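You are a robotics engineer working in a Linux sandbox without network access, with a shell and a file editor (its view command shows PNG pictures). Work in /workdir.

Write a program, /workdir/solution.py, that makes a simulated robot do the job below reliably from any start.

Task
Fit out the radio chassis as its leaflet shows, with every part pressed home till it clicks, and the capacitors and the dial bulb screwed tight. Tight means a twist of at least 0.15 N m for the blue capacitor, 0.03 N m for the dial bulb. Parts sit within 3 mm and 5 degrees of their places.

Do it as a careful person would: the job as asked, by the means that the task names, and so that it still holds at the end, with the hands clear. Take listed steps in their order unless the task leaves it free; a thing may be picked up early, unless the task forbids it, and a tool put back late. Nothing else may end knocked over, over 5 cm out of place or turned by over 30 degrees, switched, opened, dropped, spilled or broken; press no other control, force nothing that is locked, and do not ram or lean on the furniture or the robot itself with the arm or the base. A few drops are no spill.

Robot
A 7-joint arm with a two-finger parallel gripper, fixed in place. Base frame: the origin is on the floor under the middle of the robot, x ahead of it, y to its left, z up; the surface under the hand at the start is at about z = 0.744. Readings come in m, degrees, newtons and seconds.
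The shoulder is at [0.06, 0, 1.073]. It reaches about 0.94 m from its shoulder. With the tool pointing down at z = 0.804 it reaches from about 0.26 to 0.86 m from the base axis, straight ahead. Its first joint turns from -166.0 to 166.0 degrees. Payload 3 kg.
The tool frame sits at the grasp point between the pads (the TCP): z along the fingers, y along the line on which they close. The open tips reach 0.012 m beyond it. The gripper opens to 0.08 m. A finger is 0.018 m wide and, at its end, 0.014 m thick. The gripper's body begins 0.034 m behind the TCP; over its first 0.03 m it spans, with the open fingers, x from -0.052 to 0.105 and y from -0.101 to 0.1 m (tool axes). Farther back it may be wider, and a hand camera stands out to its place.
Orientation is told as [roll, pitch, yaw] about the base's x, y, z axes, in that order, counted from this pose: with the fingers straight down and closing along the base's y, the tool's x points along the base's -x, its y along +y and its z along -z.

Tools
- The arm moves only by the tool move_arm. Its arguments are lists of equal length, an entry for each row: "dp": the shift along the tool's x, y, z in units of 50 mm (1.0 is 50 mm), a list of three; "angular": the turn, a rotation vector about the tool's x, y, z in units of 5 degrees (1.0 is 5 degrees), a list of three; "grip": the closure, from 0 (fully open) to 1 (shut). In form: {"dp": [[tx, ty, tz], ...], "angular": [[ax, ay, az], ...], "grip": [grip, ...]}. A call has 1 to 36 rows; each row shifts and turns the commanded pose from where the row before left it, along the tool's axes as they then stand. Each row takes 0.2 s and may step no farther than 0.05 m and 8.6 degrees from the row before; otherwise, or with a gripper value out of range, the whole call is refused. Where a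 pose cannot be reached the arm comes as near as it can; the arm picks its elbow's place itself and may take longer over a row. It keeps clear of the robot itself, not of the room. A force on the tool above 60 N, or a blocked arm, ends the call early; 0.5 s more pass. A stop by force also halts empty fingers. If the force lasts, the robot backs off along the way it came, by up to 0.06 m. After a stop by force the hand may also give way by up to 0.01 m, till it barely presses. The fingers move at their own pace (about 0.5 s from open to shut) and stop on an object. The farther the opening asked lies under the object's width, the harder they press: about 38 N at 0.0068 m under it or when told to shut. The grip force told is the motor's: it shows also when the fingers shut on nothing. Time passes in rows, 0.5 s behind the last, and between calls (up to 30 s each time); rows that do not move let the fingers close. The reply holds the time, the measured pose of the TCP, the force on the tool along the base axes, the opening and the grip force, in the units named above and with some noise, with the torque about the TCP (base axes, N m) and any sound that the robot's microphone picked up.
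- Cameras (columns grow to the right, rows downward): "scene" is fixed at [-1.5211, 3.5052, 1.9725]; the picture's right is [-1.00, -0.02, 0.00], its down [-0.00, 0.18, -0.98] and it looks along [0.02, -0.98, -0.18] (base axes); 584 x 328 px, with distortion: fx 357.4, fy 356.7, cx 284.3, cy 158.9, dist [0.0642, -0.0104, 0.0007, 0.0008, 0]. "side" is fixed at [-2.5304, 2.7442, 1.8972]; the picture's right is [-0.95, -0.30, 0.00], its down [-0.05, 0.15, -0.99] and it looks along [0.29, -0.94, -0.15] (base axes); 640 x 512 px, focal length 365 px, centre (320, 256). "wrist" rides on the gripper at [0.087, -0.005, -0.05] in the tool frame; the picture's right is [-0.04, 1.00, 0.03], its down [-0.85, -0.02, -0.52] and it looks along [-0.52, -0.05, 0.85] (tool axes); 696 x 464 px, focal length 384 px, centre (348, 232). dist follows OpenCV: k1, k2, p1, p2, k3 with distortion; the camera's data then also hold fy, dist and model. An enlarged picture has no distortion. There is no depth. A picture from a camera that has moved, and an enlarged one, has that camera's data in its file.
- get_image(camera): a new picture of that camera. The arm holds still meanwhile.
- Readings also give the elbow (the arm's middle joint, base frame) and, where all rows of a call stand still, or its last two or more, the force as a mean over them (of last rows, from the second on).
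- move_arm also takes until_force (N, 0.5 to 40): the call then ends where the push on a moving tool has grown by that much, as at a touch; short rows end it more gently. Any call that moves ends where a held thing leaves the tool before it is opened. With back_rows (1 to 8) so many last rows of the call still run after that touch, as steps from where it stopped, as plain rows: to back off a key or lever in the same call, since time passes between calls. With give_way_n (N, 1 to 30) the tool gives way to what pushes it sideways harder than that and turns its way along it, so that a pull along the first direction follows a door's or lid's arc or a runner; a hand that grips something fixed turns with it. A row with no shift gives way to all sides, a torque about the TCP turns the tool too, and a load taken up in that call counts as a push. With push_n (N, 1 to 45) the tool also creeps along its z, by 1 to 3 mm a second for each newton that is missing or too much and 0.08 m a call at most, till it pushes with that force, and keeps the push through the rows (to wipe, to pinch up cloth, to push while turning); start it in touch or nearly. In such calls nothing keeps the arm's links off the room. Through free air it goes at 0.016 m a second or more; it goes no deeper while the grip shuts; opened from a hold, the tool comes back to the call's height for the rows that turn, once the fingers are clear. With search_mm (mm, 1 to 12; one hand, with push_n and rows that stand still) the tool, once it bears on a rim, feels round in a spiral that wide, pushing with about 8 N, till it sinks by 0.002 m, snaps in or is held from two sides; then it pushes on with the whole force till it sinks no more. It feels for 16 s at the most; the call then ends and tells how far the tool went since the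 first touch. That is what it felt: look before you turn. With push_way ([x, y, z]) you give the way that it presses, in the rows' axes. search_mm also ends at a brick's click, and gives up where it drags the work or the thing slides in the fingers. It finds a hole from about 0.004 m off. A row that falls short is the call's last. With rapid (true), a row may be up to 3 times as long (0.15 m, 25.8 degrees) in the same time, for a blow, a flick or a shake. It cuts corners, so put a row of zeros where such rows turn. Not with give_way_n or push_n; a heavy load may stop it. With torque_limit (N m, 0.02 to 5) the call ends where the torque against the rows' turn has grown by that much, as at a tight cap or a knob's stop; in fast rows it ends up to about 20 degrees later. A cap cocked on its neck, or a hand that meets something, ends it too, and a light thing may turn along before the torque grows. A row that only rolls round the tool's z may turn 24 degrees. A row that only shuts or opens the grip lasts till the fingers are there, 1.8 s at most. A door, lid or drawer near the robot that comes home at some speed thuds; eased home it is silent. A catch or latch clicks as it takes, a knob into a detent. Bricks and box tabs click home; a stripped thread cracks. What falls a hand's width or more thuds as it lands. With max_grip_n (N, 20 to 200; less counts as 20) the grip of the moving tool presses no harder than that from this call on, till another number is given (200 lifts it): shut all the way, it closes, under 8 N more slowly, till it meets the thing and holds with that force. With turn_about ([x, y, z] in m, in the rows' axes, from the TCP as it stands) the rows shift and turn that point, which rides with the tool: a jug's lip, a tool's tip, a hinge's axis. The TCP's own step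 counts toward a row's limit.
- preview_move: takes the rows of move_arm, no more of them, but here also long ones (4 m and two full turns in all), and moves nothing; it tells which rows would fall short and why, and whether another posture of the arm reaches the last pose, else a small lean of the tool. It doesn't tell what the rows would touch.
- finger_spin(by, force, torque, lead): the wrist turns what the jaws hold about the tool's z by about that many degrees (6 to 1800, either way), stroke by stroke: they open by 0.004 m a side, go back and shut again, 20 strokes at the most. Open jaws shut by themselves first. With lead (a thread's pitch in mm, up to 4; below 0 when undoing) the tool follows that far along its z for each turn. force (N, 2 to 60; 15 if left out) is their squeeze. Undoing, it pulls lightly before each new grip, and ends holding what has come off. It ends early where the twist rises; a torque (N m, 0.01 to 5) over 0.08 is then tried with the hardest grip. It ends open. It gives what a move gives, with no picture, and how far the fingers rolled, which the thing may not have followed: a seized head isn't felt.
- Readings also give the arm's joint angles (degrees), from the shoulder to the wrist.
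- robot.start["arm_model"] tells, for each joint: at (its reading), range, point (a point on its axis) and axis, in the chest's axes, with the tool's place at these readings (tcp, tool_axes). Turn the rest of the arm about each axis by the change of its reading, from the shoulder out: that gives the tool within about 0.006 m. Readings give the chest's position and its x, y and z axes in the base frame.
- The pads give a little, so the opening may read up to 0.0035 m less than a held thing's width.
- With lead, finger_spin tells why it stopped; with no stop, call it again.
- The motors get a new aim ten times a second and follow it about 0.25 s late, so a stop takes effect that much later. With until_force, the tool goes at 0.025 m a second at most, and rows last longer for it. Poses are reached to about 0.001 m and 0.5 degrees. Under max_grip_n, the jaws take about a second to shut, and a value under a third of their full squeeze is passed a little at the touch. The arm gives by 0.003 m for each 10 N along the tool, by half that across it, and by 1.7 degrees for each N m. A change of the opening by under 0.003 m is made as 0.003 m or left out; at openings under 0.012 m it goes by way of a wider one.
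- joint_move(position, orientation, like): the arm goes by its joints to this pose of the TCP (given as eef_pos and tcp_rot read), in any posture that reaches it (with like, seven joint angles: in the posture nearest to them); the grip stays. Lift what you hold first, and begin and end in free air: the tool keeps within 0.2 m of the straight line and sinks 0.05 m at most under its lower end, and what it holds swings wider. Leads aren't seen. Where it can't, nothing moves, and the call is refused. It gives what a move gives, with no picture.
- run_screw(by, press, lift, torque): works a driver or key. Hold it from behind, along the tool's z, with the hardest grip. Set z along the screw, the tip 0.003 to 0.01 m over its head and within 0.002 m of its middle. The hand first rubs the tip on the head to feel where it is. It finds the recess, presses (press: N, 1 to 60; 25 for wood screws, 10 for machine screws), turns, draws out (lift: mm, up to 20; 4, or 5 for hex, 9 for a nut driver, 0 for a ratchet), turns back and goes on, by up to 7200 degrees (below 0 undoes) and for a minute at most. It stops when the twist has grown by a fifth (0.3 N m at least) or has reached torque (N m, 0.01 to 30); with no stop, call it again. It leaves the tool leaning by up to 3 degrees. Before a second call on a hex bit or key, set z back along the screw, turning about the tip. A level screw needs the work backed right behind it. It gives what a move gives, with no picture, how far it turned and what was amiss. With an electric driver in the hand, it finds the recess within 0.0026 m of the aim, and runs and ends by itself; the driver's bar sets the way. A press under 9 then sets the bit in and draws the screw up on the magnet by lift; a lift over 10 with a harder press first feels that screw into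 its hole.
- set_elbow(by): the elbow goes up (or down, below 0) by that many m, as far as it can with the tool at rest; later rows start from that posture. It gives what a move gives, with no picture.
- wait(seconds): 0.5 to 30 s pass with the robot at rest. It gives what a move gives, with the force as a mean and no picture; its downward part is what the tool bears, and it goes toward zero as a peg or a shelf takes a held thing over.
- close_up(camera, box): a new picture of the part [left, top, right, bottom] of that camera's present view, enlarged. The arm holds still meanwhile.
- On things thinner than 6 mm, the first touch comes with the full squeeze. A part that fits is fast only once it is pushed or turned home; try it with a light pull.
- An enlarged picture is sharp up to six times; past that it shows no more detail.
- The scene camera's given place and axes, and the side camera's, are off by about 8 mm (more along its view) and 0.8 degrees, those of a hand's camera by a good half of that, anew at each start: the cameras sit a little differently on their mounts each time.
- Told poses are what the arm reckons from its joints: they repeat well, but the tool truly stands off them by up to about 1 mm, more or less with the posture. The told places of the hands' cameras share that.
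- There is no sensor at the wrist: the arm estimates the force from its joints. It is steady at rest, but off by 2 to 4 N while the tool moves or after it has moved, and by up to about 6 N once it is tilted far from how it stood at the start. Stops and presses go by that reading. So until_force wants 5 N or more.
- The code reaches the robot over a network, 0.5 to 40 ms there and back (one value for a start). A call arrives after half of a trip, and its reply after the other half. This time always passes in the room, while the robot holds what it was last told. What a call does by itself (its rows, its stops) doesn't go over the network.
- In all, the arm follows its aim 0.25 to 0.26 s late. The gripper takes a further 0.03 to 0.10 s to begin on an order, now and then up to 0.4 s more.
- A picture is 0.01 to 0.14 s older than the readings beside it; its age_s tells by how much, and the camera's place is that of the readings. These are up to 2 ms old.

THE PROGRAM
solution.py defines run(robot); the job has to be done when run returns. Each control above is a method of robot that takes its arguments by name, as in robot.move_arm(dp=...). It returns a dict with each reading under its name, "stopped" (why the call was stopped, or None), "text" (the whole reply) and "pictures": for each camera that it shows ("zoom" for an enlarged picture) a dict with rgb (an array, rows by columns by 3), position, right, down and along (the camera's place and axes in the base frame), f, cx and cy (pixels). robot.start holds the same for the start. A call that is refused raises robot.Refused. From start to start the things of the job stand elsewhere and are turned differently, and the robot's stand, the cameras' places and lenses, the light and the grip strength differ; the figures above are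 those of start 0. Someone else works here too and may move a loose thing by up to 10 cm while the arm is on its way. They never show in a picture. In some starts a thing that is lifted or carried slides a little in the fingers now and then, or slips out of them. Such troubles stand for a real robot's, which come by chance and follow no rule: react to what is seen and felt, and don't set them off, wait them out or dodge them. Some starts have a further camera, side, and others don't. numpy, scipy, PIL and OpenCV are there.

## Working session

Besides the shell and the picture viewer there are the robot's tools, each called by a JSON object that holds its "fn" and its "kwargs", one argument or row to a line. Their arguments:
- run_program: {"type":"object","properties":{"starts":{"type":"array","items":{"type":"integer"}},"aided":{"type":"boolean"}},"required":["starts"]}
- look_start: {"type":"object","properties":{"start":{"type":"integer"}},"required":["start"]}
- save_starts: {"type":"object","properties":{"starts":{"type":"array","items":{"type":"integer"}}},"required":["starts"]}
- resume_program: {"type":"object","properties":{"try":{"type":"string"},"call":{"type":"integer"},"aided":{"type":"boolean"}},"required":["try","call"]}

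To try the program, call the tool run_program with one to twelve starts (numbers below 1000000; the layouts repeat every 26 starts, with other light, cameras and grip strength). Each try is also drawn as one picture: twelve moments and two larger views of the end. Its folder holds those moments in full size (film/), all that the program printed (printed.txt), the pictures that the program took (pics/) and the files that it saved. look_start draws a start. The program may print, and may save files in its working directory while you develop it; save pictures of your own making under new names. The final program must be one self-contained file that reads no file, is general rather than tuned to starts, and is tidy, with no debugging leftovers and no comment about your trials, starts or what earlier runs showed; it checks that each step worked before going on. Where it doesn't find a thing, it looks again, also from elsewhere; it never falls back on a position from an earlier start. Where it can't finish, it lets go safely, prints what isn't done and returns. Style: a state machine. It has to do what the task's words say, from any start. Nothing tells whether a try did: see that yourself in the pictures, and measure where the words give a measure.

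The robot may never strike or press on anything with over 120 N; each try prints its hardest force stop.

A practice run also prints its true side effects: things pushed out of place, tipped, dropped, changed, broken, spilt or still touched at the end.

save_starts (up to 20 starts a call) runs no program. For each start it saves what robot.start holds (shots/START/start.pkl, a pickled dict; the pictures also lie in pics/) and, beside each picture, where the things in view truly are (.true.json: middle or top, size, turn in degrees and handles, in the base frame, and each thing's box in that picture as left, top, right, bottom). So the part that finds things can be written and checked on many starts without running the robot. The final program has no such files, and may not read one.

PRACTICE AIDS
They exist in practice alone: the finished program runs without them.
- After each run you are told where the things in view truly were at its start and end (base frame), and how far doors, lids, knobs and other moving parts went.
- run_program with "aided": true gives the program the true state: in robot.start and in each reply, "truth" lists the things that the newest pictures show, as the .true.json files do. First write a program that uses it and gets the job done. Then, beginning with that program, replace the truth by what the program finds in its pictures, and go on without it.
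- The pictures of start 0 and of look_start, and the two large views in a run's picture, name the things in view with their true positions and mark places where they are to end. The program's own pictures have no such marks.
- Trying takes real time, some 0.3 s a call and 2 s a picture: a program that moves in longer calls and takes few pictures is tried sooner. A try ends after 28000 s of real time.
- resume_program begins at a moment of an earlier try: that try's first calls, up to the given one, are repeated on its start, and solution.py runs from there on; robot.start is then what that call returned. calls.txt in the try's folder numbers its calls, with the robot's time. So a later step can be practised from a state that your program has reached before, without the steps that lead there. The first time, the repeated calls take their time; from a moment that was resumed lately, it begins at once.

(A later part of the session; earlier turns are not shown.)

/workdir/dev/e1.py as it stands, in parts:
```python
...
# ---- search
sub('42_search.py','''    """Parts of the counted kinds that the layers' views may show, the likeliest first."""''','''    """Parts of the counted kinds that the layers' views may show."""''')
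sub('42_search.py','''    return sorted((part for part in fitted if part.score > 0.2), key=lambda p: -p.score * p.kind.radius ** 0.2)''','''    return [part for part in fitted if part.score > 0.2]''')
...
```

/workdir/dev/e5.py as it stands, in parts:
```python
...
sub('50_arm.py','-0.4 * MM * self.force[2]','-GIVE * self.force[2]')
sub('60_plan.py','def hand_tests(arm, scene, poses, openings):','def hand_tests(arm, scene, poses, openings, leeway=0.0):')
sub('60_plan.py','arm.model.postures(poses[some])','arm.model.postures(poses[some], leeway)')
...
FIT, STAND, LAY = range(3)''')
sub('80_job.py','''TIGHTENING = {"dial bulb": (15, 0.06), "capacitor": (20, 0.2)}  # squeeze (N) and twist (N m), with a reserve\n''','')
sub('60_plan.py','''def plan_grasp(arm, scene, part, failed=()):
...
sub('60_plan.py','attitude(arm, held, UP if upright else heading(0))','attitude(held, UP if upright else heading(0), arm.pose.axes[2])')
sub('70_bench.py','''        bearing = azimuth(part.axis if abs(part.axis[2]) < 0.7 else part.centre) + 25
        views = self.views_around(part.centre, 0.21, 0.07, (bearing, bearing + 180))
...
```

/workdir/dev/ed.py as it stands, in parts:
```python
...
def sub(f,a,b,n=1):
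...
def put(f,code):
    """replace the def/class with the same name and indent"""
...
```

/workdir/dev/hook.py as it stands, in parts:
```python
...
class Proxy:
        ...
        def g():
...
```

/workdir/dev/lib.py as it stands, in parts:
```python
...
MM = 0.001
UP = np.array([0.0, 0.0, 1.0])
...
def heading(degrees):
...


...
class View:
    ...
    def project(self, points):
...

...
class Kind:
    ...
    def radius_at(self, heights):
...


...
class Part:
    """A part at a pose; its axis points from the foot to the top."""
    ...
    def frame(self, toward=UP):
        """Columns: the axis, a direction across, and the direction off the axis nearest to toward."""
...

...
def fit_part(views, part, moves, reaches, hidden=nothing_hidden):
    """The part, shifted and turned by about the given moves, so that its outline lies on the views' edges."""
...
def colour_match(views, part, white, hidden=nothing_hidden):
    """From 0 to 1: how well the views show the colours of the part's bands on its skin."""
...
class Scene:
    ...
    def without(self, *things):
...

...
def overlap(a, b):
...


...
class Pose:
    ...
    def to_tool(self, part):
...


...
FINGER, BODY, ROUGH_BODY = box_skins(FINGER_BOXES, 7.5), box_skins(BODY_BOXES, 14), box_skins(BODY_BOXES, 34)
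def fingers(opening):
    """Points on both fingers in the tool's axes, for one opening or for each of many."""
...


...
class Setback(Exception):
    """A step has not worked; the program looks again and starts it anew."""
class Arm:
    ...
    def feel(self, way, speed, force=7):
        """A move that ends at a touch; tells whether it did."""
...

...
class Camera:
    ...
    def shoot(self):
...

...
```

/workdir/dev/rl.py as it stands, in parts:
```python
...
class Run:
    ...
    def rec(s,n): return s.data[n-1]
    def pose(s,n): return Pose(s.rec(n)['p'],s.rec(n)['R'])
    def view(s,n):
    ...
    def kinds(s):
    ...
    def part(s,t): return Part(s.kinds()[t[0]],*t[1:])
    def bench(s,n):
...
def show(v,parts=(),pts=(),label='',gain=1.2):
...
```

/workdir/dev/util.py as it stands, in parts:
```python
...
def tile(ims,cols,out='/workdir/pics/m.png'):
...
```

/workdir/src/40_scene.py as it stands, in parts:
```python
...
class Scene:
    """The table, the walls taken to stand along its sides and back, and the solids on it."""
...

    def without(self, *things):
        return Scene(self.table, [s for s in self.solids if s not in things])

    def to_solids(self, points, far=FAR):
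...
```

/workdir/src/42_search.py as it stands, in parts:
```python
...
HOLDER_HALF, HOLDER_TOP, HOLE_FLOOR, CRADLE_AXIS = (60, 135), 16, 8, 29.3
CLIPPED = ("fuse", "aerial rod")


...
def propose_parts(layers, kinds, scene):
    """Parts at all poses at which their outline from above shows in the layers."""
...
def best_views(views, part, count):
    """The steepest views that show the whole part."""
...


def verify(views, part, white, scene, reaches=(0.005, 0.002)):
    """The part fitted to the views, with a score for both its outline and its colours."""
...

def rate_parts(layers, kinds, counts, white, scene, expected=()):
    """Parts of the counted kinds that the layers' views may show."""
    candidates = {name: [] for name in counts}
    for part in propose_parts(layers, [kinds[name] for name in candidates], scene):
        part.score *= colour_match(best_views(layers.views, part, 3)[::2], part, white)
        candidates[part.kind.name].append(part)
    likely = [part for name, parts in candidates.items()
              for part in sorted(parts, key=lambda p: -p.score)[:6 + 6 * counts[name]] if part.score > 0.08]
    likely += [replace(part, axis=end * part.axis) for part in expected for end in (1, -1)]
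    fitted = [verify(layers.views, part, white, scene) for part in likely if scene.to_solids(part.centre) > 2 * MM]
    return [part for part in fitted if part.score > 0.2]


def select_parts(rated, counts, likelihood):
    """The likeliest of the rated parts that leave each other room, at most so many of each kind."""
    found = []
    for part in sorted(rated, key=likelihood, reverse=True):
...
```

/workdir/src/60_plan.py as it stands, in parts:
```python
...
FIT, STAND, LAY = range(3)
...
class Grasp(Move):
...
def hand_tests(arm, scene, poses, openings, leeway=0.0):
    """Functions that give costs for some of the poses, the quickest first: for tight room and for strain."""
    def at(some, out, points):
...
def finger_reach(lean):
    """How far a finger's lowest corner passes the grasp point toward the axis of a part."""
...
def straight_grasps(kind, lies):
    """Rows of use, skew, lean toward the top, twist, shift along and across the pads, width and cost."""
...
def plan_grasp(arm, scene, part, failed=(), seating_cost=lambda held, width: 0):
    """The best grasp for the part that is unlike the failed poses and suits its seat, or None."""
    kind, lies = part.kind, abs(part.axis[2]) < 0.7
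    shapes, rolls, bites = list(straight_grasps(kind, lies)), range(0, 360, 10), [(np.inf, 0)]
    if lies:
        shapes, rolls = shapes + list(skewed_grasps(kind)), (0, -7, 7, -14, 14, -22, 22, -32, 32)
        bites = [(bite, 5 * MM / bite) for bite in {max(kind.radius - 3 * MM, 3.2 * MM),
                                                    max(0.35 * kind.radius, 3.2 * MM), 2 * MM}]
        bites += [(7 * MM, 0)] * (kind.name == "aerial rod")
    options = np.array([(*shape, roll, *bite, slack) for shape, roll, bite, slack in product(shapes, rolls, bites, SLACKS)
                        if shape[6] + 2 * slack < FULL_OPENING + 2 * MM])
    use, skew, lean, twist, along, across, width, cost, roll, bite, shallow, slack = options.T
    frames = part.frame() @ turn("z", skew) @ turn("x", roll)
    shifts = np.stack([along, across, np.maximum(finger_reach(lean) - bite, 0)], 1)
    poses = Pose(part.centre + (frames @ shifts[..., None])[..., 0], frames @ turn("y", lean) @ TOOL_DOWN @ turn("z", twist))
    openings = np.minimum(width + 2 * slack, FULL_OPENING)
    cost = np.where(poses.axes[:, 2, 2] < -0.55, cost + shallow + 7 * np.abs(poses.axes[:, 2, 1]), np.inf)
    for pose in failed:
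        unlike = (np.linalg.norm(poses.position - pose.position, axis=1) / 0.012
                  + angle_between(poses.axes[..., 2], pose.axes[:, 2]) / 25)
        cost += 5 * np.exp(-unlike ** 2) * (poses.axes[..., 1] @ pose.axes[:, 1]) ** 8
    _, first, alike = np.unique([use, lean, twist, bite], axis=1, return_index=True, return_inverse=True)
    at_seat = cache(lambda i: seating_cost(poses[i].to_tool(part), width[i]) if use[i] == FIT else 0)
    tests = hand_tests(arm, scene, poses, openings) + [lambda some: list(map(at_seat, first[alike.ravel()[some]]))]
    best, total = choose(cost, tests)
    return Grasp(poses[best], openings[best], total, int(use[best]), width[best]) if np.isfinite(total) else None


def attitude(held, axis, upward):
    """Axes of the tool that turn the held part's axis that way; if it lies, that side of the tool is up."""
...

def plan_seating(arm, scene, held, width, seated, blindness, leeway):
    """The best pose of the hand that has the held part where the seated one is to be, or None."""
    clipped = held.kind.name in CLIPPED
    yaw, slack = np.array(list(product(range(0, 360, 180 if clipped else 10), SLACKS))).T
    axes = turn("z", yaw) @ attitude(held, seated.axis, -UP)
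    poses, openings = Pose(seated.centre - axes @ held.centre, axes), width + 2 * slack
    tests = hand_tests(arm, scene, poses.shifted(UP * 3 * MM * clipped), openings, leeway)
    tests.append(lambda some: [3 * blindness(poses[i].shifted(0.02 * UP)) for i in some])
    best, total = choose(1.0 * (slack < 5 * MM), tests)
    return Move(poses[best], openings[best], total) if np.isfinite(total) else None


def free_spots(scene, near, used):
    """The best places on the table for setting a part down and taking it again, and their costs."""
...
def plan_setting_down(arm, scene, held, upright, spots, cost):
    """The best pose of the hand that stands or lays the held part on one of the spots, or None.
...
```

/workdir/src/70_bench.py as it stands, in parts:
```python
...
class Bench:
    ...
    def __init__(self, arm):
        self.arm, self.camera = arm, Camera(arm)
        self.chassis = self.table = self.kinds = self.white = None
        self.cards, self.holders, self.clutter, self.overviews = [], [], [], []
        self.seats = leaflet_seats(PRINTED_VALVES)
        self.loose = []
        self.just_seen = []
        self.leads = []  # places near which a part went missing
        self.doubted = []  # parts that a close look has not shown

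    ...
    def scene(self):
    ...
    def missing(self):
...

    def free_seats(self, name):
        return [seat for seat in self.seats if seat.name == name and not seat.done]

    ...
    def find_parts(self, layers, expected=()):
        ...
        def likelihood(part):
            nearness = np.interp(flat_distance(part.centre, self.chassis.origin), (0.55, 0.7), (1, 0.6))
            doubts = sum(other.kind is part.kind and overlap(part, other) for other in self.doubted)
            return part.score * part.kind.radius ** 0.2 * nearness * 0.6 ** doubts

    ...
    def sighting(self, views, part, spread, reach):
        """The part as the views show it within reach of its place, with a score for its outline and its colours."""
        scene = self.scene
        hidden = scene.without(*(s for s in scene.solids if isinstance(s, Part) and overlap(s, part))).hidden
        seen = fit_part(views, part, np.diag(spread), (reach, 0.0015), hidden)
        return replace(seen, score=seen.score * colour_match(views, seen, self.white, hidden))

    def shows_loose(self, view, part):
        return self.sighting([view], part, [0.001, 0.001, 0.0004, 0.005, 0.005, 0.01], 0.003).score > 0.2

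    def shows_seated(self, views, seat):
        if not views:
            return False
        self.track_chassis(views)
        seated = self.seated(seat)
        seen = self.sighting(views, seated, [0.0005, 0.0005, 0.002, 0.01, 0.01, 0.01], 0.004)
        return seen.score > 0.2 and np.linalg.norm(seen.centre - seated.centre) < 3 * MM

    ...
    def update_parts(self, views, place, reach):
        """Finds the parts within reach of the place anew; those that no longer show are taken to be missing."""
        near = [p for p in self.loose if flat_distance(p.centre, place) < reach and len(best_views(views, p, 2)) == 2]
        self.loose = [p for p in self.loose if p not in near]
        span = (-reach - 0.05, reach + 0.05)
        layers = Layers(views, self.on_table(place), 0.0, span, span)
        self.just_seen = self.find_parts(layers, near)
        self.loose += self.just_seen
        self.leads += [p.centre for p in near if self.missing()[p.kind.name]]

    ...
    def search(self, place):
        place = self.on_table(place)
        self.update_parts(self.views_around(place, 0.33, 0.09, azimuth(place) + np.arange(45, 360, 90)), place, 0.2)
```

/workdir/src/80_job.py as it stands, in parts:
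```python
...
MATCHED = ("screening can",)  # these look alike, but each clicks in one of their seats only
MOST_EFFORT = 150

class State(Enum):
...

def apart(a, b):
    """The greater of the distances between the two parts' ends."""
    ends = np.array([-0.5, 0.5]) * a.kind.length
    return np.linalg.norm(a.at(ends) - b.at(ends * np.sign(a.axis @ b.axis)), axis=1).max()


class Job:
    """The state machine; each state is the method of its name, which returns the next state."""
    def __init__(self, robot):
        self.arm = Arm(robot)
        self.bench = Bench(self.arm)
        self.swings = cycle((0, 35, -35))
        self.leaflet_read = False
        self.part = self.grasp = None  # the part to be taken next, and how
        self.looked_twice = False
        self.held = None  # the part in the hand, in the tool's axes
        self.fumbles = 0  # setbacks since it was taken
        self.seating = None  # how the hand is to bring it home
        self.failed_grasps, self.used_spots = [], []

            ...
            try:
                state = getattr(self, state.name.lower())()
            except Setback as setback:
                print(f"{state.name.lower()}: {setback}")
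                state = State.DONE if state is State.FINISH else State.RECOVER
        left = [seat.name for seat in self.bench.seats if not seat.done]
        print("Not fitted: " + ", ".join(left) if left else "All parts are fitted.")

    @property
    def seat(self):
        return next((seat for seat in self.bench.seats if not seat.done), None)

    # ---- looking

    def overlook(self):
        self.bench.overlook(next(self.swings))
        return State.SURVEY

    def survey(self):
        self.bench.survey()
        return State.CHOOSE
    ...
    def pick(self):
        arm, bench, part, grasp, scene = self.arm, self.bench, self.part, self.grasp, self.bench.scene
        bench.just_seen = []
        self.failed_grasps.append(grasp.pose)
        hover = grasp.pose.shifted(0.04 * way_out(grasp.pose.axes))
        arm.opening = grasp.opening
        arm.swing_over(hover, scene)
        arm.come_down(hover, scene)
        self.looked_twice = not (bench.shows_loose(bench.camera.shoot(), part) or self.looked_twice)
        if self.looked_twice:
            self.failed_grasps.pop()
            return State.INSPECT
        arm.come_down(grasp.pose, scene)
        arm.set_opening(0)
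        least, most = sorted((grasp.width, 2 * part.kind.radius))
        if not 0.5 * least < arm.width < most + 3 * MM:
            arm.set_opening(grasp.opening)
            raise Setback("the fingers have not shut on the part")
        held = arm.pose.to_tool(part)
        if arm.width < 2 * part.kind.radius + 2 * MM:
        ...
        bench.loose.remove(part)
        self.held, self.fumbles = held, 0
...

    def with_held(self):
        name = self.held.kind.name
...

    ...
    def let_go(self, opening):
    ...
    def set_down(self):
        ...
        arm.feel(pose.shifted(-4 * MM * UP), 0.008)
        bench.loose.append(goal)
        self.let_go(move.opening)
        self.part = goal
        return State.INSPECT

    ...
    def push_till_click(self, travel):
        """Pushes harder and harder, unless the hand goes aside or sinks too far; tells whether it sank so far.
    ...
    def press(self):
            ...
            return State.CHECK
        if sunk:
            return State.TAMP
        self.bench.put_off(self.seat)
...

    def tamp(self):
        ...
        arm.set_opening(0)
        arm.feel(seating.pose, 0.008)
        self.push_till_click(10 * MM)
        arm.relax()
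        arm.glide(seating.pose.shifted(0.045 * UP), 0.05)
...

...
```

View /workdir/pics/m.png

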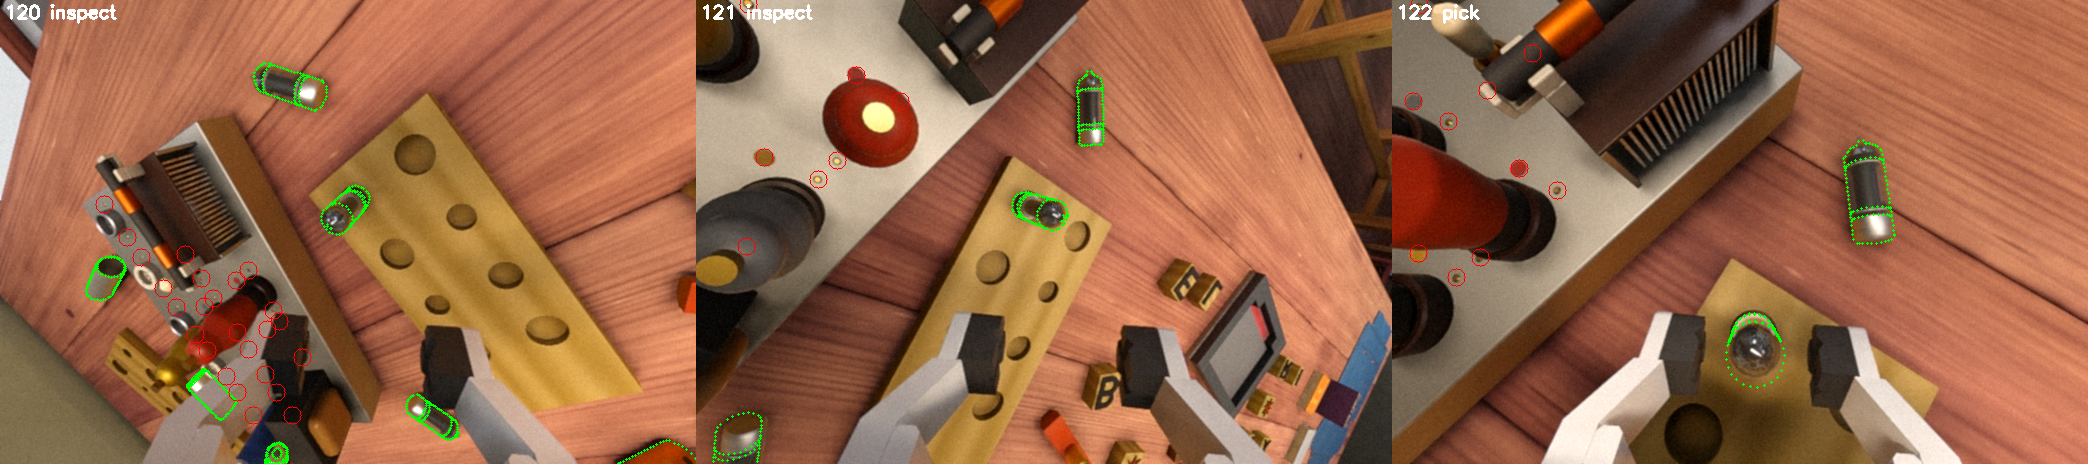

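```bash
cd /workdir; cat runs/0{2[3-9],3[0-2]}_start*/log.txt 2>/dev/null | python3 -c "
import sys,re,collections,numpy as np
D=collections.defaultdict(list)
st=''
for l in sys.stdin:
    m=re.match(r'\[.*\] (\w+)',l)
    if m: st=m.group(1)
    m=re.match(r'\s+(saw|sight pick|sight check) (.*?) s([\d.]+) tilt (\d+) \(true (\d+)\) err \[(.*?)\]',l)
    if m:
        e=np.linalg.norm([float(x) for x in m.group(6).split()]); D[(m.group(1)+' '+st,m.group(2),e<5)].append(float(m.group(3)))
for k in sorted(D): v=np.array(D[k]); print(k,len(v),np.percentile(v,[0,10,50,100]).round(2))
"; cat dev/t22.py
```

```text
('saw INSPECT', 'aerial rod', np.True_) 14 [0.57 0.57 0.72 0.81]
('saw INSPECT', 'capacitor', np.True_) 41 [0.28 0.37 0.54 0.78]
('saw INSPECT', 'coil', np.True_) 26 [0.35 0.4  0.59 0.68]
('saw INSPECT', 'dial bulb', np.True_) 40 [0.34 0.55 0.66 0.78]
('saw INSPECT', 'fuse', np.True_) 8 [0.52 0.54 0.65 0.69]
('saw INSPECT', 'glass valve', np.False_) 1 [0.67 0.67 0.67 0.67]
('saw INSPECT', 'glass valve', np.True_) 64 [0.27 0.31 0.48 0.7 ]
('saw INSPECT', 'gold valve', np.True_) 17 [0.23 0.33 0.56 0.75]
('saw INSPECT', 'grey valve', np.True_) 14 [0.26 0.31 0.54 0.72]
('saw INSPECT', 'red valve', np.True_) 20 [0.28 0.35 0.57 0.67]
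('saw INSPECT', 'screening can', np.True_) 47 [0.31 0.57 0.7  0.82]
('saw SEARCH', 'capacitor', np.True_) 4 [0.45 0.5  0.62 0.7 ]
('saw SEARCH', 'coil', np.True_) 13 [0.63 0.64 0.65 0.7 ]
('saw SEARCH', 'glass valve', np.False_) 10 [0.2  0.23 0.27 0.39]
('saw SEARCH', 'glass valve', np.True_) 21 [0.26 0.36 0.54 0.63]
('saw SEARCH', 'gold valve', np.True_) 1 [0.69 0.69 0.69 0.69]
('saw SEARCH', 'red valve', np.True_) 1 [0.58 0.58 0.58 0.58]
('saw SEARCH', 'screening can', np.True_) 10 [0.54 0.59 0.7  0.76]
('sight check CHECK', 'aerial rod', np.True_) 7 [0.56 0.58 0.67 0.8 ]
('sight check CHECK', 'capacitor', np.True_) 14 [0.64 0.66 0.78 0.82]
('sight check CHECK', 'coil', np.True_) 10 [0.56 0.57 0.73 0.83]
('sight check CHECK', 'dial bulb', np.True_) 7 [0.25 0.41 0.6  0.77]
('sight check CHECK', 'fuse', np.True_) 7 [0.53 0.57 0.64 0.75]
('sight check CHECK', 'glass valve', np.True_) 17 [0.26 0.42 0.46 0.63]
('sight check CHECK', 'gold valve', np.True_) 7 [0.38 0.46 0.57 0.73]
('sight check CHECK', 'grey valve', np.True_) 7 [0.38 0.39 0.53 0.72]
('sight check CHECK', 'red valve', np.True_) 6 [0.48 0.5  0.59 0.63]
('sight check CHECK', 'screening can', np.True_) 15 [0.55 0.56 0.67 0.77]
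('sight pick PICK', 'aerial rod', np.True_) 7 [0.51 0.54 0.64 0.75]
('sight pick PICK', 'capacitor', np.False_) 1 [0. 0. 0. 0.]
('sight pick PICK', 'capacitor', np.True_) 42 [0.28 0.45 0.68 0.83]
('sight pick PICK', 'coil', np.True_) 21 [0.49 0.54 0.63 0.82]
('sight pick PICK', 'dial bulb', np.True_) 40 [0.26 0.42 0.55 0.83]
('sight pick PICK', 'fuse', np.True_) 8 [0.55 0.6  0.67 0.88]
('sight pick PICK', 'glass valve', np.False_) 9 [0.02 0.02 0.07 0.25]
('sight pick PICK', 'glass valve', np.True_) 59 [0.23 0.25 0.52 0.74]
('sight pick PICK', 'gold valve', np.True_) 17 [0.38 0.5  0.67 0.75]
('sight pick PICK', 'grey valve', np.True_) 14 [0.36 0.37 0.61 0.75]
('sight pick PICK', 'red valve', np.True_) 15 [0.43 0.48 0.63 0.73]
('sight pick PICK', 'screening can', np.True_) 38 [0.29 0.55 0.71 0.87]
from util import *
import types
ORDER=[('dial bulb',(-55,0,48.5)),('fuse',(-118,0,62)),('aerial rod',(-105,64,102))]+[('capacitor',(*p,48.5)) for p in SOCKETS['capacitor']]+[('gold valve',(5,0,48.5)),('grey valve',(45.8,64,48.5)),('red valve',(-12.2,64,48.5))]+[(n,(*p,48.5)) for n,k in(('glass valve','glass'),('coil','coil'),('screening can','glass')) for p in SOCKETS[k]]
def setup(s):
    D=load(s)
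    if s>=100: c,e,sc=world(D)
    else:
        c,e=pickle.load(open('data/cal.pkl','rb'))[s]; T,K=pickle.load(open('data/room.pkl','rb'))[s]; sc=Scene(T,chassis_blocks(c)+[card_block(k) for k in K])
    F,H=pickle.load(open(f'data/found{s}.pkl','rb')); K={n:Kind(n,c.scale) for n in PROFILES}; T=sc.table
    F=[Part(K[n],p,a) for n,p,a,_ in F]; sc.solids+=H+F
    V=views(D,['grid','cal'],e); L=Layers(V,T.frame.origin,T.frame.yaw,(-0.72,T.high[0]),(T.low[1],T.high[1])); C=Clutter(L,sc)
    if s>=100: sc.solids.append(C)
    else: sc.solids+=[Block(Placement(np.array([*t['centre'][:2],T.frame.origin[2]]),t['yaw'],1),(-500*t['size'][0],500*t['size'][0]),(-500*t['size'][1],500*t['size'][1]),1000*t['size'][2]) for t in D['T'] if 'block' in t['name'] or 'wedge' in t['name']]
    im=mosaic(V,L.grid); im[(C.aside>0)&(C.aside<.003)]=(0,255,0)
    arm=Arm(types.SimpleNamespace(start=D['start']))
    seats=[Part(K[n],c.world(p),heading(c.yaw)) if n in CLIPPED else Part(K[n],c.world(p)+UP*K[n].length/2,UP) for n,p in ORDER]
    return D,c,sc,F,K,L,im,arm,seats
def one(s):
    D,c,sc,F,K,L,im,arm,seats=setup(s); T=sc.table; o=[str(s)]; t0=time.process_time(); n=0
    for p in F:
        i=max(i for i,(n,_) in enumerate(ORDER) if n==p.kind.name); later=Scene(T,[x for x in sc.solids if not(isinstance(x,Part) and x.kind.name in [n for n,_ in ORDER[:i]] and x.kind is not p.kind)]+seats[:i])
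        g=plan_grasp(arm,later,p)
        if g is None or g.cost>12:
            d=plan_grasp.debug; g0=plan_grasp(arm,sc,p); f=lambda g,d:'NONE' if g is None else f'u{g.use} c{g.cost:.0f} s{d[1]:.0f} l{d[2]:.0f} r{d[8]:.0f} b{d[9]*1000:.0f}'
            o.append(f'{p.kind.name[:6]} {f(g,d)} (now {g0.cost if g0 else 99:.0f})'); cv2.circle(im,np.int32(L.grid.cell(p.centre))[::-1],22,(0,0,255) if g is None else (255,255,0))
    print(' | '.join(o),round(time.process_time()-t0),flush=True); im=im[::-1][60:].copy(); cv2.putText(im,str(s),(5,20),0,0.7,(255,255,255),2); return im
if __name__=='__main__': tile(pmap(one,[int(a) for a in sys.argv[1:]] or NEW),3)
```

```bash
cd /workdir; for f in runs/0{2[3-9],3[0-2]}_start*/log.txt; do awk -v f=$(basename $(dirname $f)) '/^\[/{st=$3" "$5" "$6" "$7} /(saw|sight check|sight pick).* s0\.(2|3[0-2])/{print f, st, $0}' $f; done | grep -v "032_start5" | cut -c1-150
```

```text
027_start7 p7 INSPECT screening can    saw screening can s0.31 tilt 0 (true 0) err [0.7 0.4 0.9]
029_start0 p90 INSPECT grey valve    saw grey valve s0.32 tilt 0 (true 0) err [0.2 0.2 0.9]
029_start9 p78 INSPECT capacitor     saw capacitor s0.28 tilt 0 (true 0) err [-0.3 -0.5 -0.6]
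029_start9 p98 INSPECT gold valve    saw gold valve s0.23 tilt 0 (true 0) err [-0.9  0.1 -0.6]
029_start9 p108 INSPECT grey valve    saw grey valve s0.26 tilt 0 (true 0) err [ 0.4  0.3 -0.6]
029_start9 p123 INSPECT red valve    saw red valve s0.28 tilt 0 (true 0) err [-0.1 -0.4 -0.6]
029_start9 p133 INSPECT glass valve    saw glass valve s0.29 tilt 0 (true 0) err [-0.4  0.4 -0.3]
029_start9 p135 PICK glass valve    sight pick glass valve s0.25 tilt 0 (true 0) err [-0.6  0.1 -0.4] off [-0.1 -0.3 -0.1]
029_start9 p136 INSPECT glass valve    saw glass valve s0.29 tilt 0 (true 0) err [-0.6 -1.2 -0.3]
029_start9 p138 PICK glass valve    sight pick glass valve s0.25 tilt 0 (true 0) err [-0.4 -0.1 -0.3] off [0.2 1.  0.1]
029_start9 p149 INSPECT glass valve    saw glass valve s0.28 tilt 0 (true 0) err [-0.2  0.6 -0.3]
029_start9 p151 PICK glass valve    sight pick glass valve s0.24 tilt 0 (true 0) err [-0.4  0.4 -0.4] off [-0.2 -0.2 -0.1]
029_start9 p152 INSPECT glass valve    saw glass valve s0.30 tilt 0 (true 0) err [-0.2  0.8 -0.3]
029_start9 p154 PICK glass valve    sight pick glass valve s0.23 tilt 0 (true 0) err [-0.4  0.4 -0.4] off [-0.1 -0.3 -0.1]
029_start9 p169 PICK glass valve    sight pick glass valve s0.23 tilt 0 (true 0) err [-0.5  0.2 -0.4] off [-0.2 -1.  -0.1]
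029_start9 p170 INSPECT glass valve    saw glass valve s0.31 tilt 0 (true 0) err [-0.4  1.1 -0.2]
029_start9 p172 PICK glass valve    sight pick glass valve s0.25 tilt 0 (true 0) err [-0.4  0.2 -0.4] off [-0.  -1.  -0.2]
032_start13 p50 PICK dial bulb    sight pick dial bulb s0.26 tilt 0 (true 0) err [-0.1 -0.1 -0.3] off [-0.2  0.3  0.1]
032_start13 p53 CHECK dial bulb    sight check dial bulb s0.25 tilt 0 (true 0) err [-0.1 -0.2  0.2] off [-0.1 -0.  -0.7]
032_start13 p93 INSPECT gold valve    saw gold valve s0.31 tilt 0 (true 0) err [-0.1  0.4  0.3]
032_start13 p103 INSPECT grey valve    saw grey valve s0.31 tilt 0 (true 0) err [0.1 0.3 0.3]
032_start13 p122 SEARCH glass valve    saw glass valve s0.30 tilt 93 (true 90) err [-0.8  0.9 -1. ]
032_start13 p126 PICK glass valve    sight pick glass valve s0.25 tilt 0 (true 0) err [ 0.6 -0.1  7.7] off [0.2 0.5 0. ]
032_start13 p130 SEARCH glass valve    saw glass valve s0.26 tilt 91 (true 90) err [-0.   2.   0.1]
032_start13 p161 INSPECT glass valve    saw glass valve s0.30 tilt 92 (true 90) err [ 0.4  1.5 -0.3]
032_start13 p165 INSPECT glass valve    saw glass valve s0.27 tilt 180 (true 0) err [ 0.1 -0.5 -0.3]
032_start13 p167 PICK glass valve    sight pick glass valve s0.23 tilt 180 (true 0) err [-0.3 -1.7 -0.3] off [-0.4 -1.1 -0. ]
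032_start13 p172 PICK glass valve    sight pick glass valve s0.24 tilt 1 (true 0) err [-0.1  0.1 -0.3] off [-1.5  0.1  0.1]
032_start13 p175 CHECK glass valve    sight check glass valve s0.26 tilt 0 (true 4) err [ 1.4 -0.4 -0.1] off [-0.2  0.1 -0.3]
032_start13 p218 PICK screening can    sight pick screening can s0.29 tilt 90 (true 90) err [-0.4 -0.9  0.1] off [ 0.2 -0.1 -0.4]
```

```bash
cd /workdir; export OMP_NUM_THREADS=1; cat > dev/t40.py <<'E'
from rl import *
ims=[]
for run,n,name in (('029_start9',99,'gold valve'),('029_start9',109,'grey valve'),('029_start9',137,'glass valve'),('032_start13',94,'gold valve')):
    R=Run(run); b=R.bench(n+2); p=R.part(R.rec(n+2)['part']); V=[R.view(n),R.view(n+1)]
    sc=b.scene; sc=sc.without(*(s for s in sc.solids if isinstance(s,Part) and overlap(s,p)))
    f=fit_part(V,p,np.diag([0.004, 0.004, 0.0002, 0.01, 0.01, 0]),(0.005,0.002),sc.hidden)
    print(run,n,p.kind.name,'outline',round(f.score,2),'colour',round(colour_match(V,f,b.white,sc.hidden),2),[round(colour_match([v],f,b.white,sc.hidden),2) for v in V])
    for v in V:
        u=v.project(f.centre[None])[0].round().astype(int); 
        for P in ([],[f]):
            im=show(v,P); ims.append(cv2.resize(cv2.getRectSubPix(im,(180,180),tuple(map(float,u))),None,fx=2,fy=2))
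tile(ims,4)
E
python3 dev/t40.py
```

```text
029_start9 99 gold valve outline 0.52 colour 0.44 [0.44, 0.44]
029_start9 109 grey valve outline 0.52 colour 0.5 [0.5, 0.5]
029_start9 137 glass valve outline 0.45 colour 0.67 [0.67, 0.64]
032_start13 94 gold valve outline 0.52 colour 0.59 [0.59, 0.58]
```

View /workdir/pics/m.png

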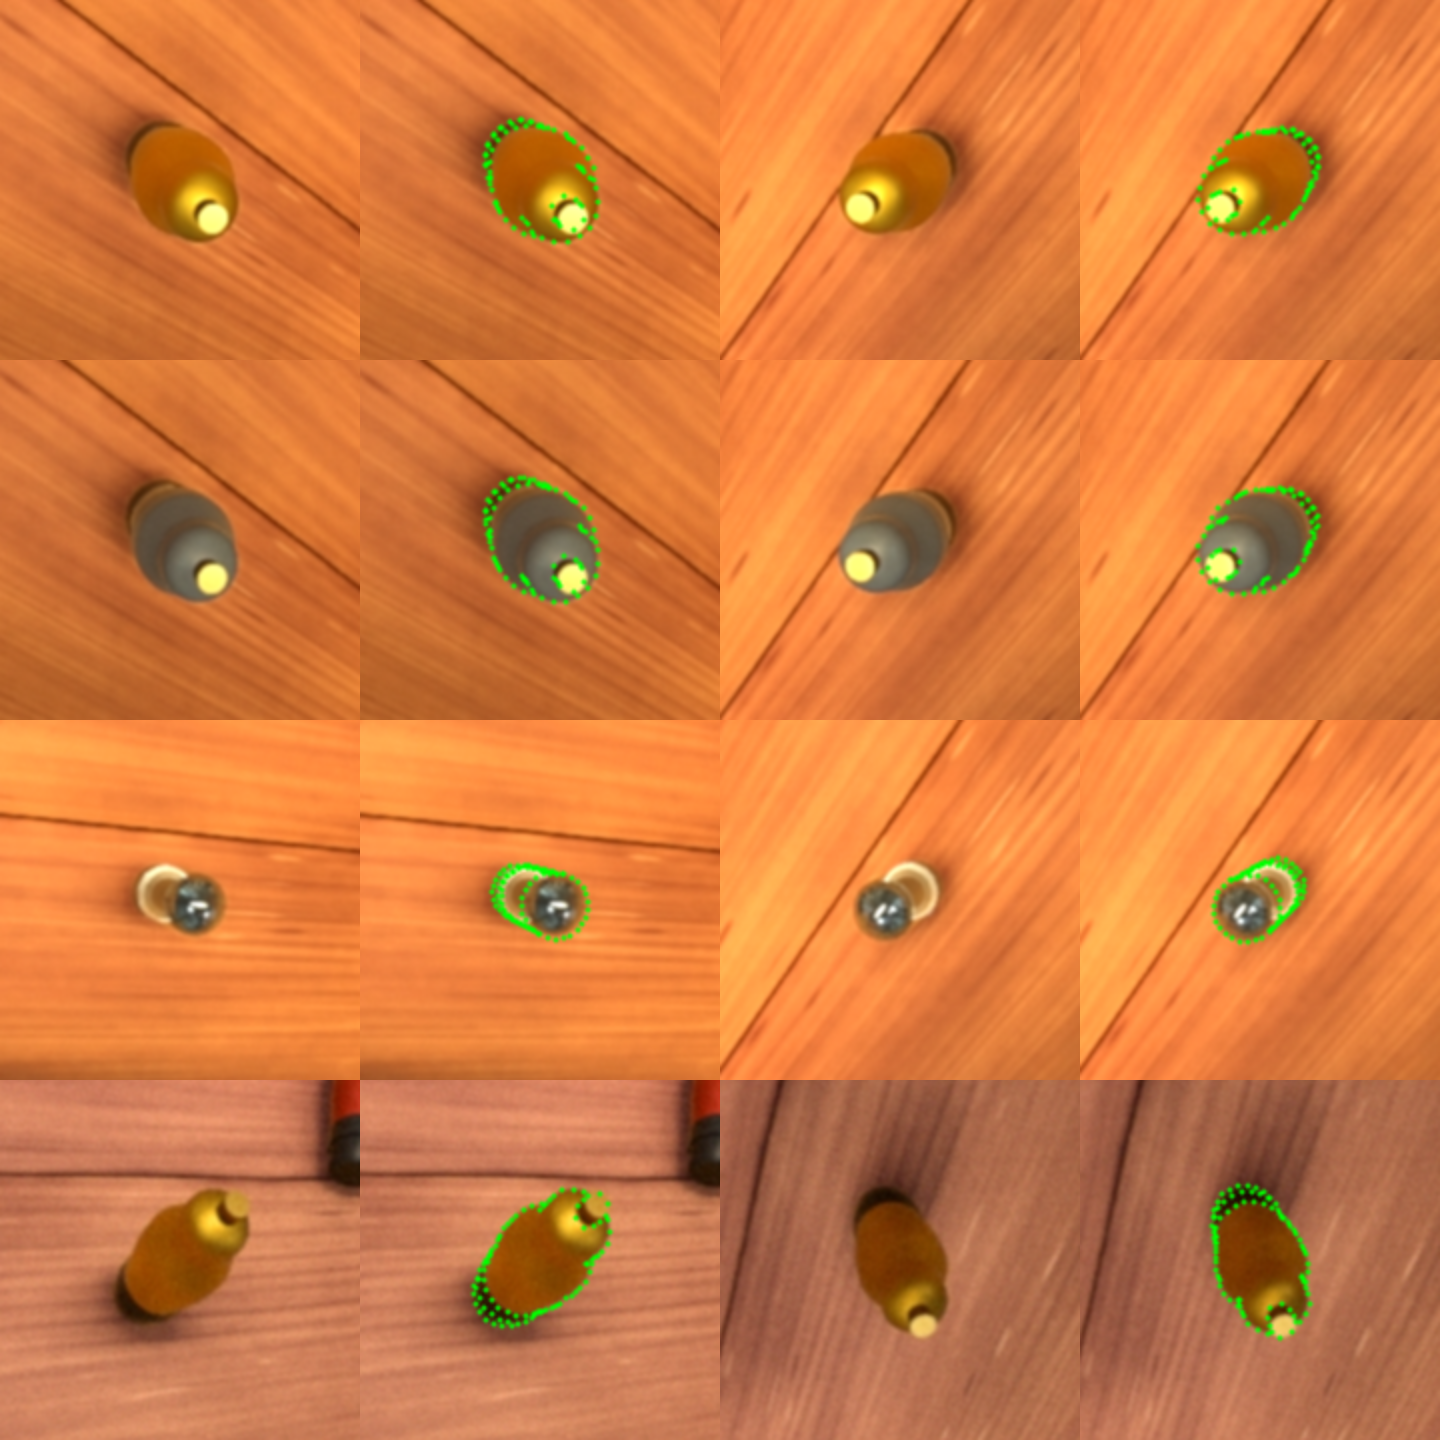

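```bash
cd /workdir/dev; export OMP_NUM_THREADS=1; python3 - <<'E'
from ed import *
# A: upside down only on a flat top; D: no overlap with known parts; fainter for expected
sub('42_search.py','CLIPPED = ("fuse", "aerial rod")','CLIPPED = ("fuse", "aerial rod")\nFAINT, FAIR, CLEAR = 0.14, 0.2, 0.35  # scores of a part in the views')
put('42_search.py','''
def rate_parts(layers, kinds, counts, white, scene, expected=()):
    """Parts of the counted kinds that the layers' views may show; faintly will do where one was clearly known to be."""
    candidates = {name: [] for name in counts}
    for part in filter(can_rest, propose_parts(layers, [kinds[name] for name in candidates], scene)):
        part.score *= colour_match(best_views(layers.views, part, 3)[::2], part, white)
        candidates[part.kind.name].append(part)
    likely = [part for name, parts in candidates.items()
              for part in sorted(parts, key=lambda p: -p.score)[:6 + 6 * counts[name]] if part.score > 0.08]
    likely += filter(can_rest, (replace(part, axis=end * part.axis) for part in expected for end in (1, -1)))
    fitted = [verify(layers.views, part, white, scene) for part in likely if scene.to_solids(part.centre) > 2 * MM]
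    known = [part for part in expected if part.score > CLEAR]
    return [part for part in fitted
            if part.score > (FAINT if any(apart(part, other) < 5 * MM for other in twins(part, known)) else FAIR)
            and not any(overlap(part, other) for other in scene.parts)]
''')
sub('42_search.py','def rate_parts(','''def twins(part, others):
    """Those of the others that are of the part's kind and about at its place."""
    return [other for other in others if other.kind is part.kind and overlap(part, other)]


def apart(a, b):
    """The greater of the distances between the two parts' ends."""
    ends = np.array([-0.5, 0.5]) * a.kind.length
    return np.linalg.norm(a.at(ends) - b.at(ends * np.sign(a.axis @ b.axis)), axis=1).max()


def can_rest(part):
    """Only a part with a flat top stands on its head."""
    return part.axis[2] > -0.7 or part.kind.radius_at(part.kind.length / 2 - MM) > 8 * MM


def rate_parts(''')
sub('80_job.py','''def apart(a, b):
    """The greater of the distances between the two parts' ends."""
    ends = np.array([-0.5, 0.5]) * a.kind.length
    return np.linalg.norm(a.at(ends) - b.at(ends * np.sign(a.axis @ b.axis)), axis=1).max()


''','')
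sub('40_scene.py','''    def without(self''','''    @property
    def parts(self):
        return [solid for solid in self.solids if isinstance(solid, Part)]

    def without(self''')
sub('70_bench.py','''            doubts = sum(other.kind is part.kind and overlap(part, other) for other in self.doubted)
            return part.score * part.kind.radius ** 0.2 * nearness * 0.6 ** doubts''','''            return part.score * part.kind.radius ** 0.2 * nearness * 0.6 ** self.doubts(part)''')
sub('70_bench.py','''    def free_seats(self''','''    def doubts(self, part):
        return len(twins(part, self.doubted))

    def free_seats(self''')
sub('70_bench.py','# parts that a close look has not shown','# parts that were not where they seemed to be')
sub('70_bench.py','(s for s in scene.solids if isinstance(s, Part) and overlap(s, part))','(other for other in scene.parts if overlap(other, part))')
sub('70_bench.py','0.003).score > 0.2','0.003).score > FAINT')
sub('70_bench.py','return seen.score > 0.2 and','return seen.score > FAINT and')
sub('70_bench.py','for p in near if self.missing()[p.kind.name]]','for p in near if self.missing()[p.kind.name] and not twins(p, self.just_seen)]')
sub('70_bench.py','''np.arange(45, 360, 90)), place, 0.2)''','''np.arange(45, 360, 90)), place, 0.2)
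        self.just_seen = []''')
sub('80_job.py','        self.looked_twice = False\n','')
sub('80_job.py','''        self.looked_twice = not (bench.shows_loose(bench.camera.shoot(), part) or self.looked_twice)
        if self.looked_twice:
            self.failed_grasps.pop()
            return State.INSPECT
''','''        if bench.doubts(part) < 2 and not bench.shows_loose(bench.camera.shoot(), part):
            self.failed_grasps.pop()
            return self.doubt("it is not seen between the fingers")
''')
sub('80_job.py','''            raise Setback("the fingers have not shut on the part")
''','''            arm.feel(hover, 0.025, 15)
            return self.doubt("the fingers have not shut on it")
''')
sub('80_job.py','''    def with_held(self):''','''    def doubt(self, reason):
        """Looks for the part again: nearby and on the whole table by turns."""
        print(f"{self.part.kind.name}: {reason}")
        self.bench.doubted.append(self.part)
        return State.INSPECT if self.bench.doubts(self.part) % 2 else State.SURVEY

    def with_held(self):''')
sub('80_job.py','''        bench.loose.append(goal)
        self.let_go(move.opening)
        self.part = goal
''','''        self.part = replace(goal, score=1.0)
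        bench.loose.append(self.part)
        self.let_go(move.opening)
''')
# C
sub('80_job.py','MOST_EFFORT = 150','STEADY = CLIPPED + ("coil", "screening can")  # these rest in their seats even before they click\nMOST_EFFORT = 150')
sub('80_job.py','        if sunk:\n','        if sunk and self.seat.name in STEADY:\n')
sub('80_job.py','''        arm.feel(seating.pose, 0.008)
        self.push_till_click(10 * MM)
''','''        if arm.feel(seating.pose, 0.008):
            self.push_till_click(10 * MM)
''')
# B
sub('60_plan.py','''    shapes, rolls, bites = list(straight_grasps(kind, lies)), range(0, 360, 10), [(np.inf, 0)]
''','''    deepest = max(kind.radius - 3 * MM, 3.2 * MM)
    shapes, rolls, bites = list(straight_grasps(kind, lies)), range(0, 360, 10), [(deepest, 0)]
''')
sub('60_plan.py','''        bites = [(bite, 5 * MM / bite) for bite in {max(kind.radius - 3 * MM, 3.2 * MM),
                                                    max(0.35 * kind.radius, 3.2 * MM), 2 * MM}]
''','''        bites = [(bite, 5 * MM / bite) for bite in {deepest, max(0.35 * kind.radius, 3.2 * MM), 2 * MM}]
''')
sub('60_plan.py','np.maximum(finger_reach(lean) - bite, 0)], 1)','np.maximum(finger_reach(lean) - bite, 0) * (lies | (use == LAY))], 1)')
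sub('60_plan.py','''    tests = hand_tests(arm, scene, poses, openings) + [lambda some: list(map(at_seat, first[alike.ravel()[some]]))]
''','''    tests = hand_tests(arm, scene, poses, openings) + [
        lambda some: [0 if use[i] != LAY or can_lay(poses[i], part, openings[i]) else np.inf for i in some],
        lambda some: list(map(at_seat, first[alike.ravel()[some]]))]
''')
sub('60_plan.py','''def plan_seating(''','''def can_lay(pose, part, opening):
    """Whether the hand that takes the part at that pose clears the table when it lays the part down."""
    held = pose.to_tool(part)
    hand = np.concatenate([fingers(opening), BODY + 2 * MM * UP])
    return ((hand - held.centre) @ attitude(held, heading(0), pose.axes[2])[2]).min() > 1.2 * MM - part.kind.radius


def plan_seating(''')
E
cd ..; dev/build.sh dev/hook.py; cat > dev/t41.py <<'E'
from rl import *
R=Run('032_start13'); b=R.bench(122); p=R.part(R.rec(122)['part']); b.loose=[q for q in b.loose if not twins(p,[q])]
for name in ('glass valve','capacitor','coil','screening can'):
  for z in (8,0):
    k=b.kinds[name]; c=p.centre.copy() if z else np.array([0.5,-0.3,0]); c[2]=b.table.frame.origin[2]+z*k.mm+k.length/2
    q=Part(k,c,-UP); sc=Scene(b.table,b.scene.solids+[q]); t=time.time(); g=plan_grasp(b.arm,sc,q); t=time.time()-t
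    if not g: print(name,z,'none'); continue
    h=g.pose.to_tool(q); b.arm.pose=g.pose; b.arm.width=g.width
    m=plan_setting_down(b.arm,b.scene,h,False,*free_spots(b.scene,c,[]))
    print(name,z,can_rest(q),g.use,round(g.cost,1),h.axis,h.centre,m and round(m.cost,1),round(t,1))
print([n for n,k in b.kinds.items() if can_rest(Part(k,UP,-UP))])
E
python3 dev/t41.py; sed -i 's/d=plan_grasp.debug; //; s/f=lambda g,d:.*$/f=lambda g:"NONE" if g is None else f"u{g.use} c{g.cost:.0f}"/; s/{f(g,d)}/{f(g)}/' dev/t22.py; python3 dev/t22.py 102 119
```

```text
glass valve 8 False 2 8.6 [-0.8192  0.      0.5736] [0.0036 0.     0.0085] 2.2 0.1
glass valve 0 False 2 8.0 [-0.8192  0.      0.5736] [ 0.0036 -0.      0.0085] 2.0 0.0
capacitor 8 True 2 8.5 [-0.8192  0.      0.5736] [-0.0074 -0.      0.0122] 2.2 0.1
capacitor 0 True 2 8.0 [-0.8192  0.      0.5736] [ 0.0048 -0.      0.0036] 2.0 0.0
coil 8 True 2 8.3 [-0.8192  0.      0.5736] [-0.0062 -0.      0.009 ] 2.2 0.1
coil 0 True 2 8.0 [-0.8192  0.      0.5736] [0.0045 0.     0.0015] 2.0 0.0
screening can 8 True 2 8.7 [-0.8192  0.      0.5736] [ 0.0022 -0.      0.0033] 2.2 0.1
screening can 0 True 2 8.6 [-0.8192  0.      0.5736] [ 0.0022 -0.      0.0033] 2.0 0.1
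['capacitor', 'coil', 'screening can']
119 | dial b NONE (now 99) | capaci u2 c18 (now 18) 5
102 | screen u2 c14 (now 14) | screen u2 c19 (now 19) | capaci u2 c12 (now 12) | glass  NONE (now 99) 6
```

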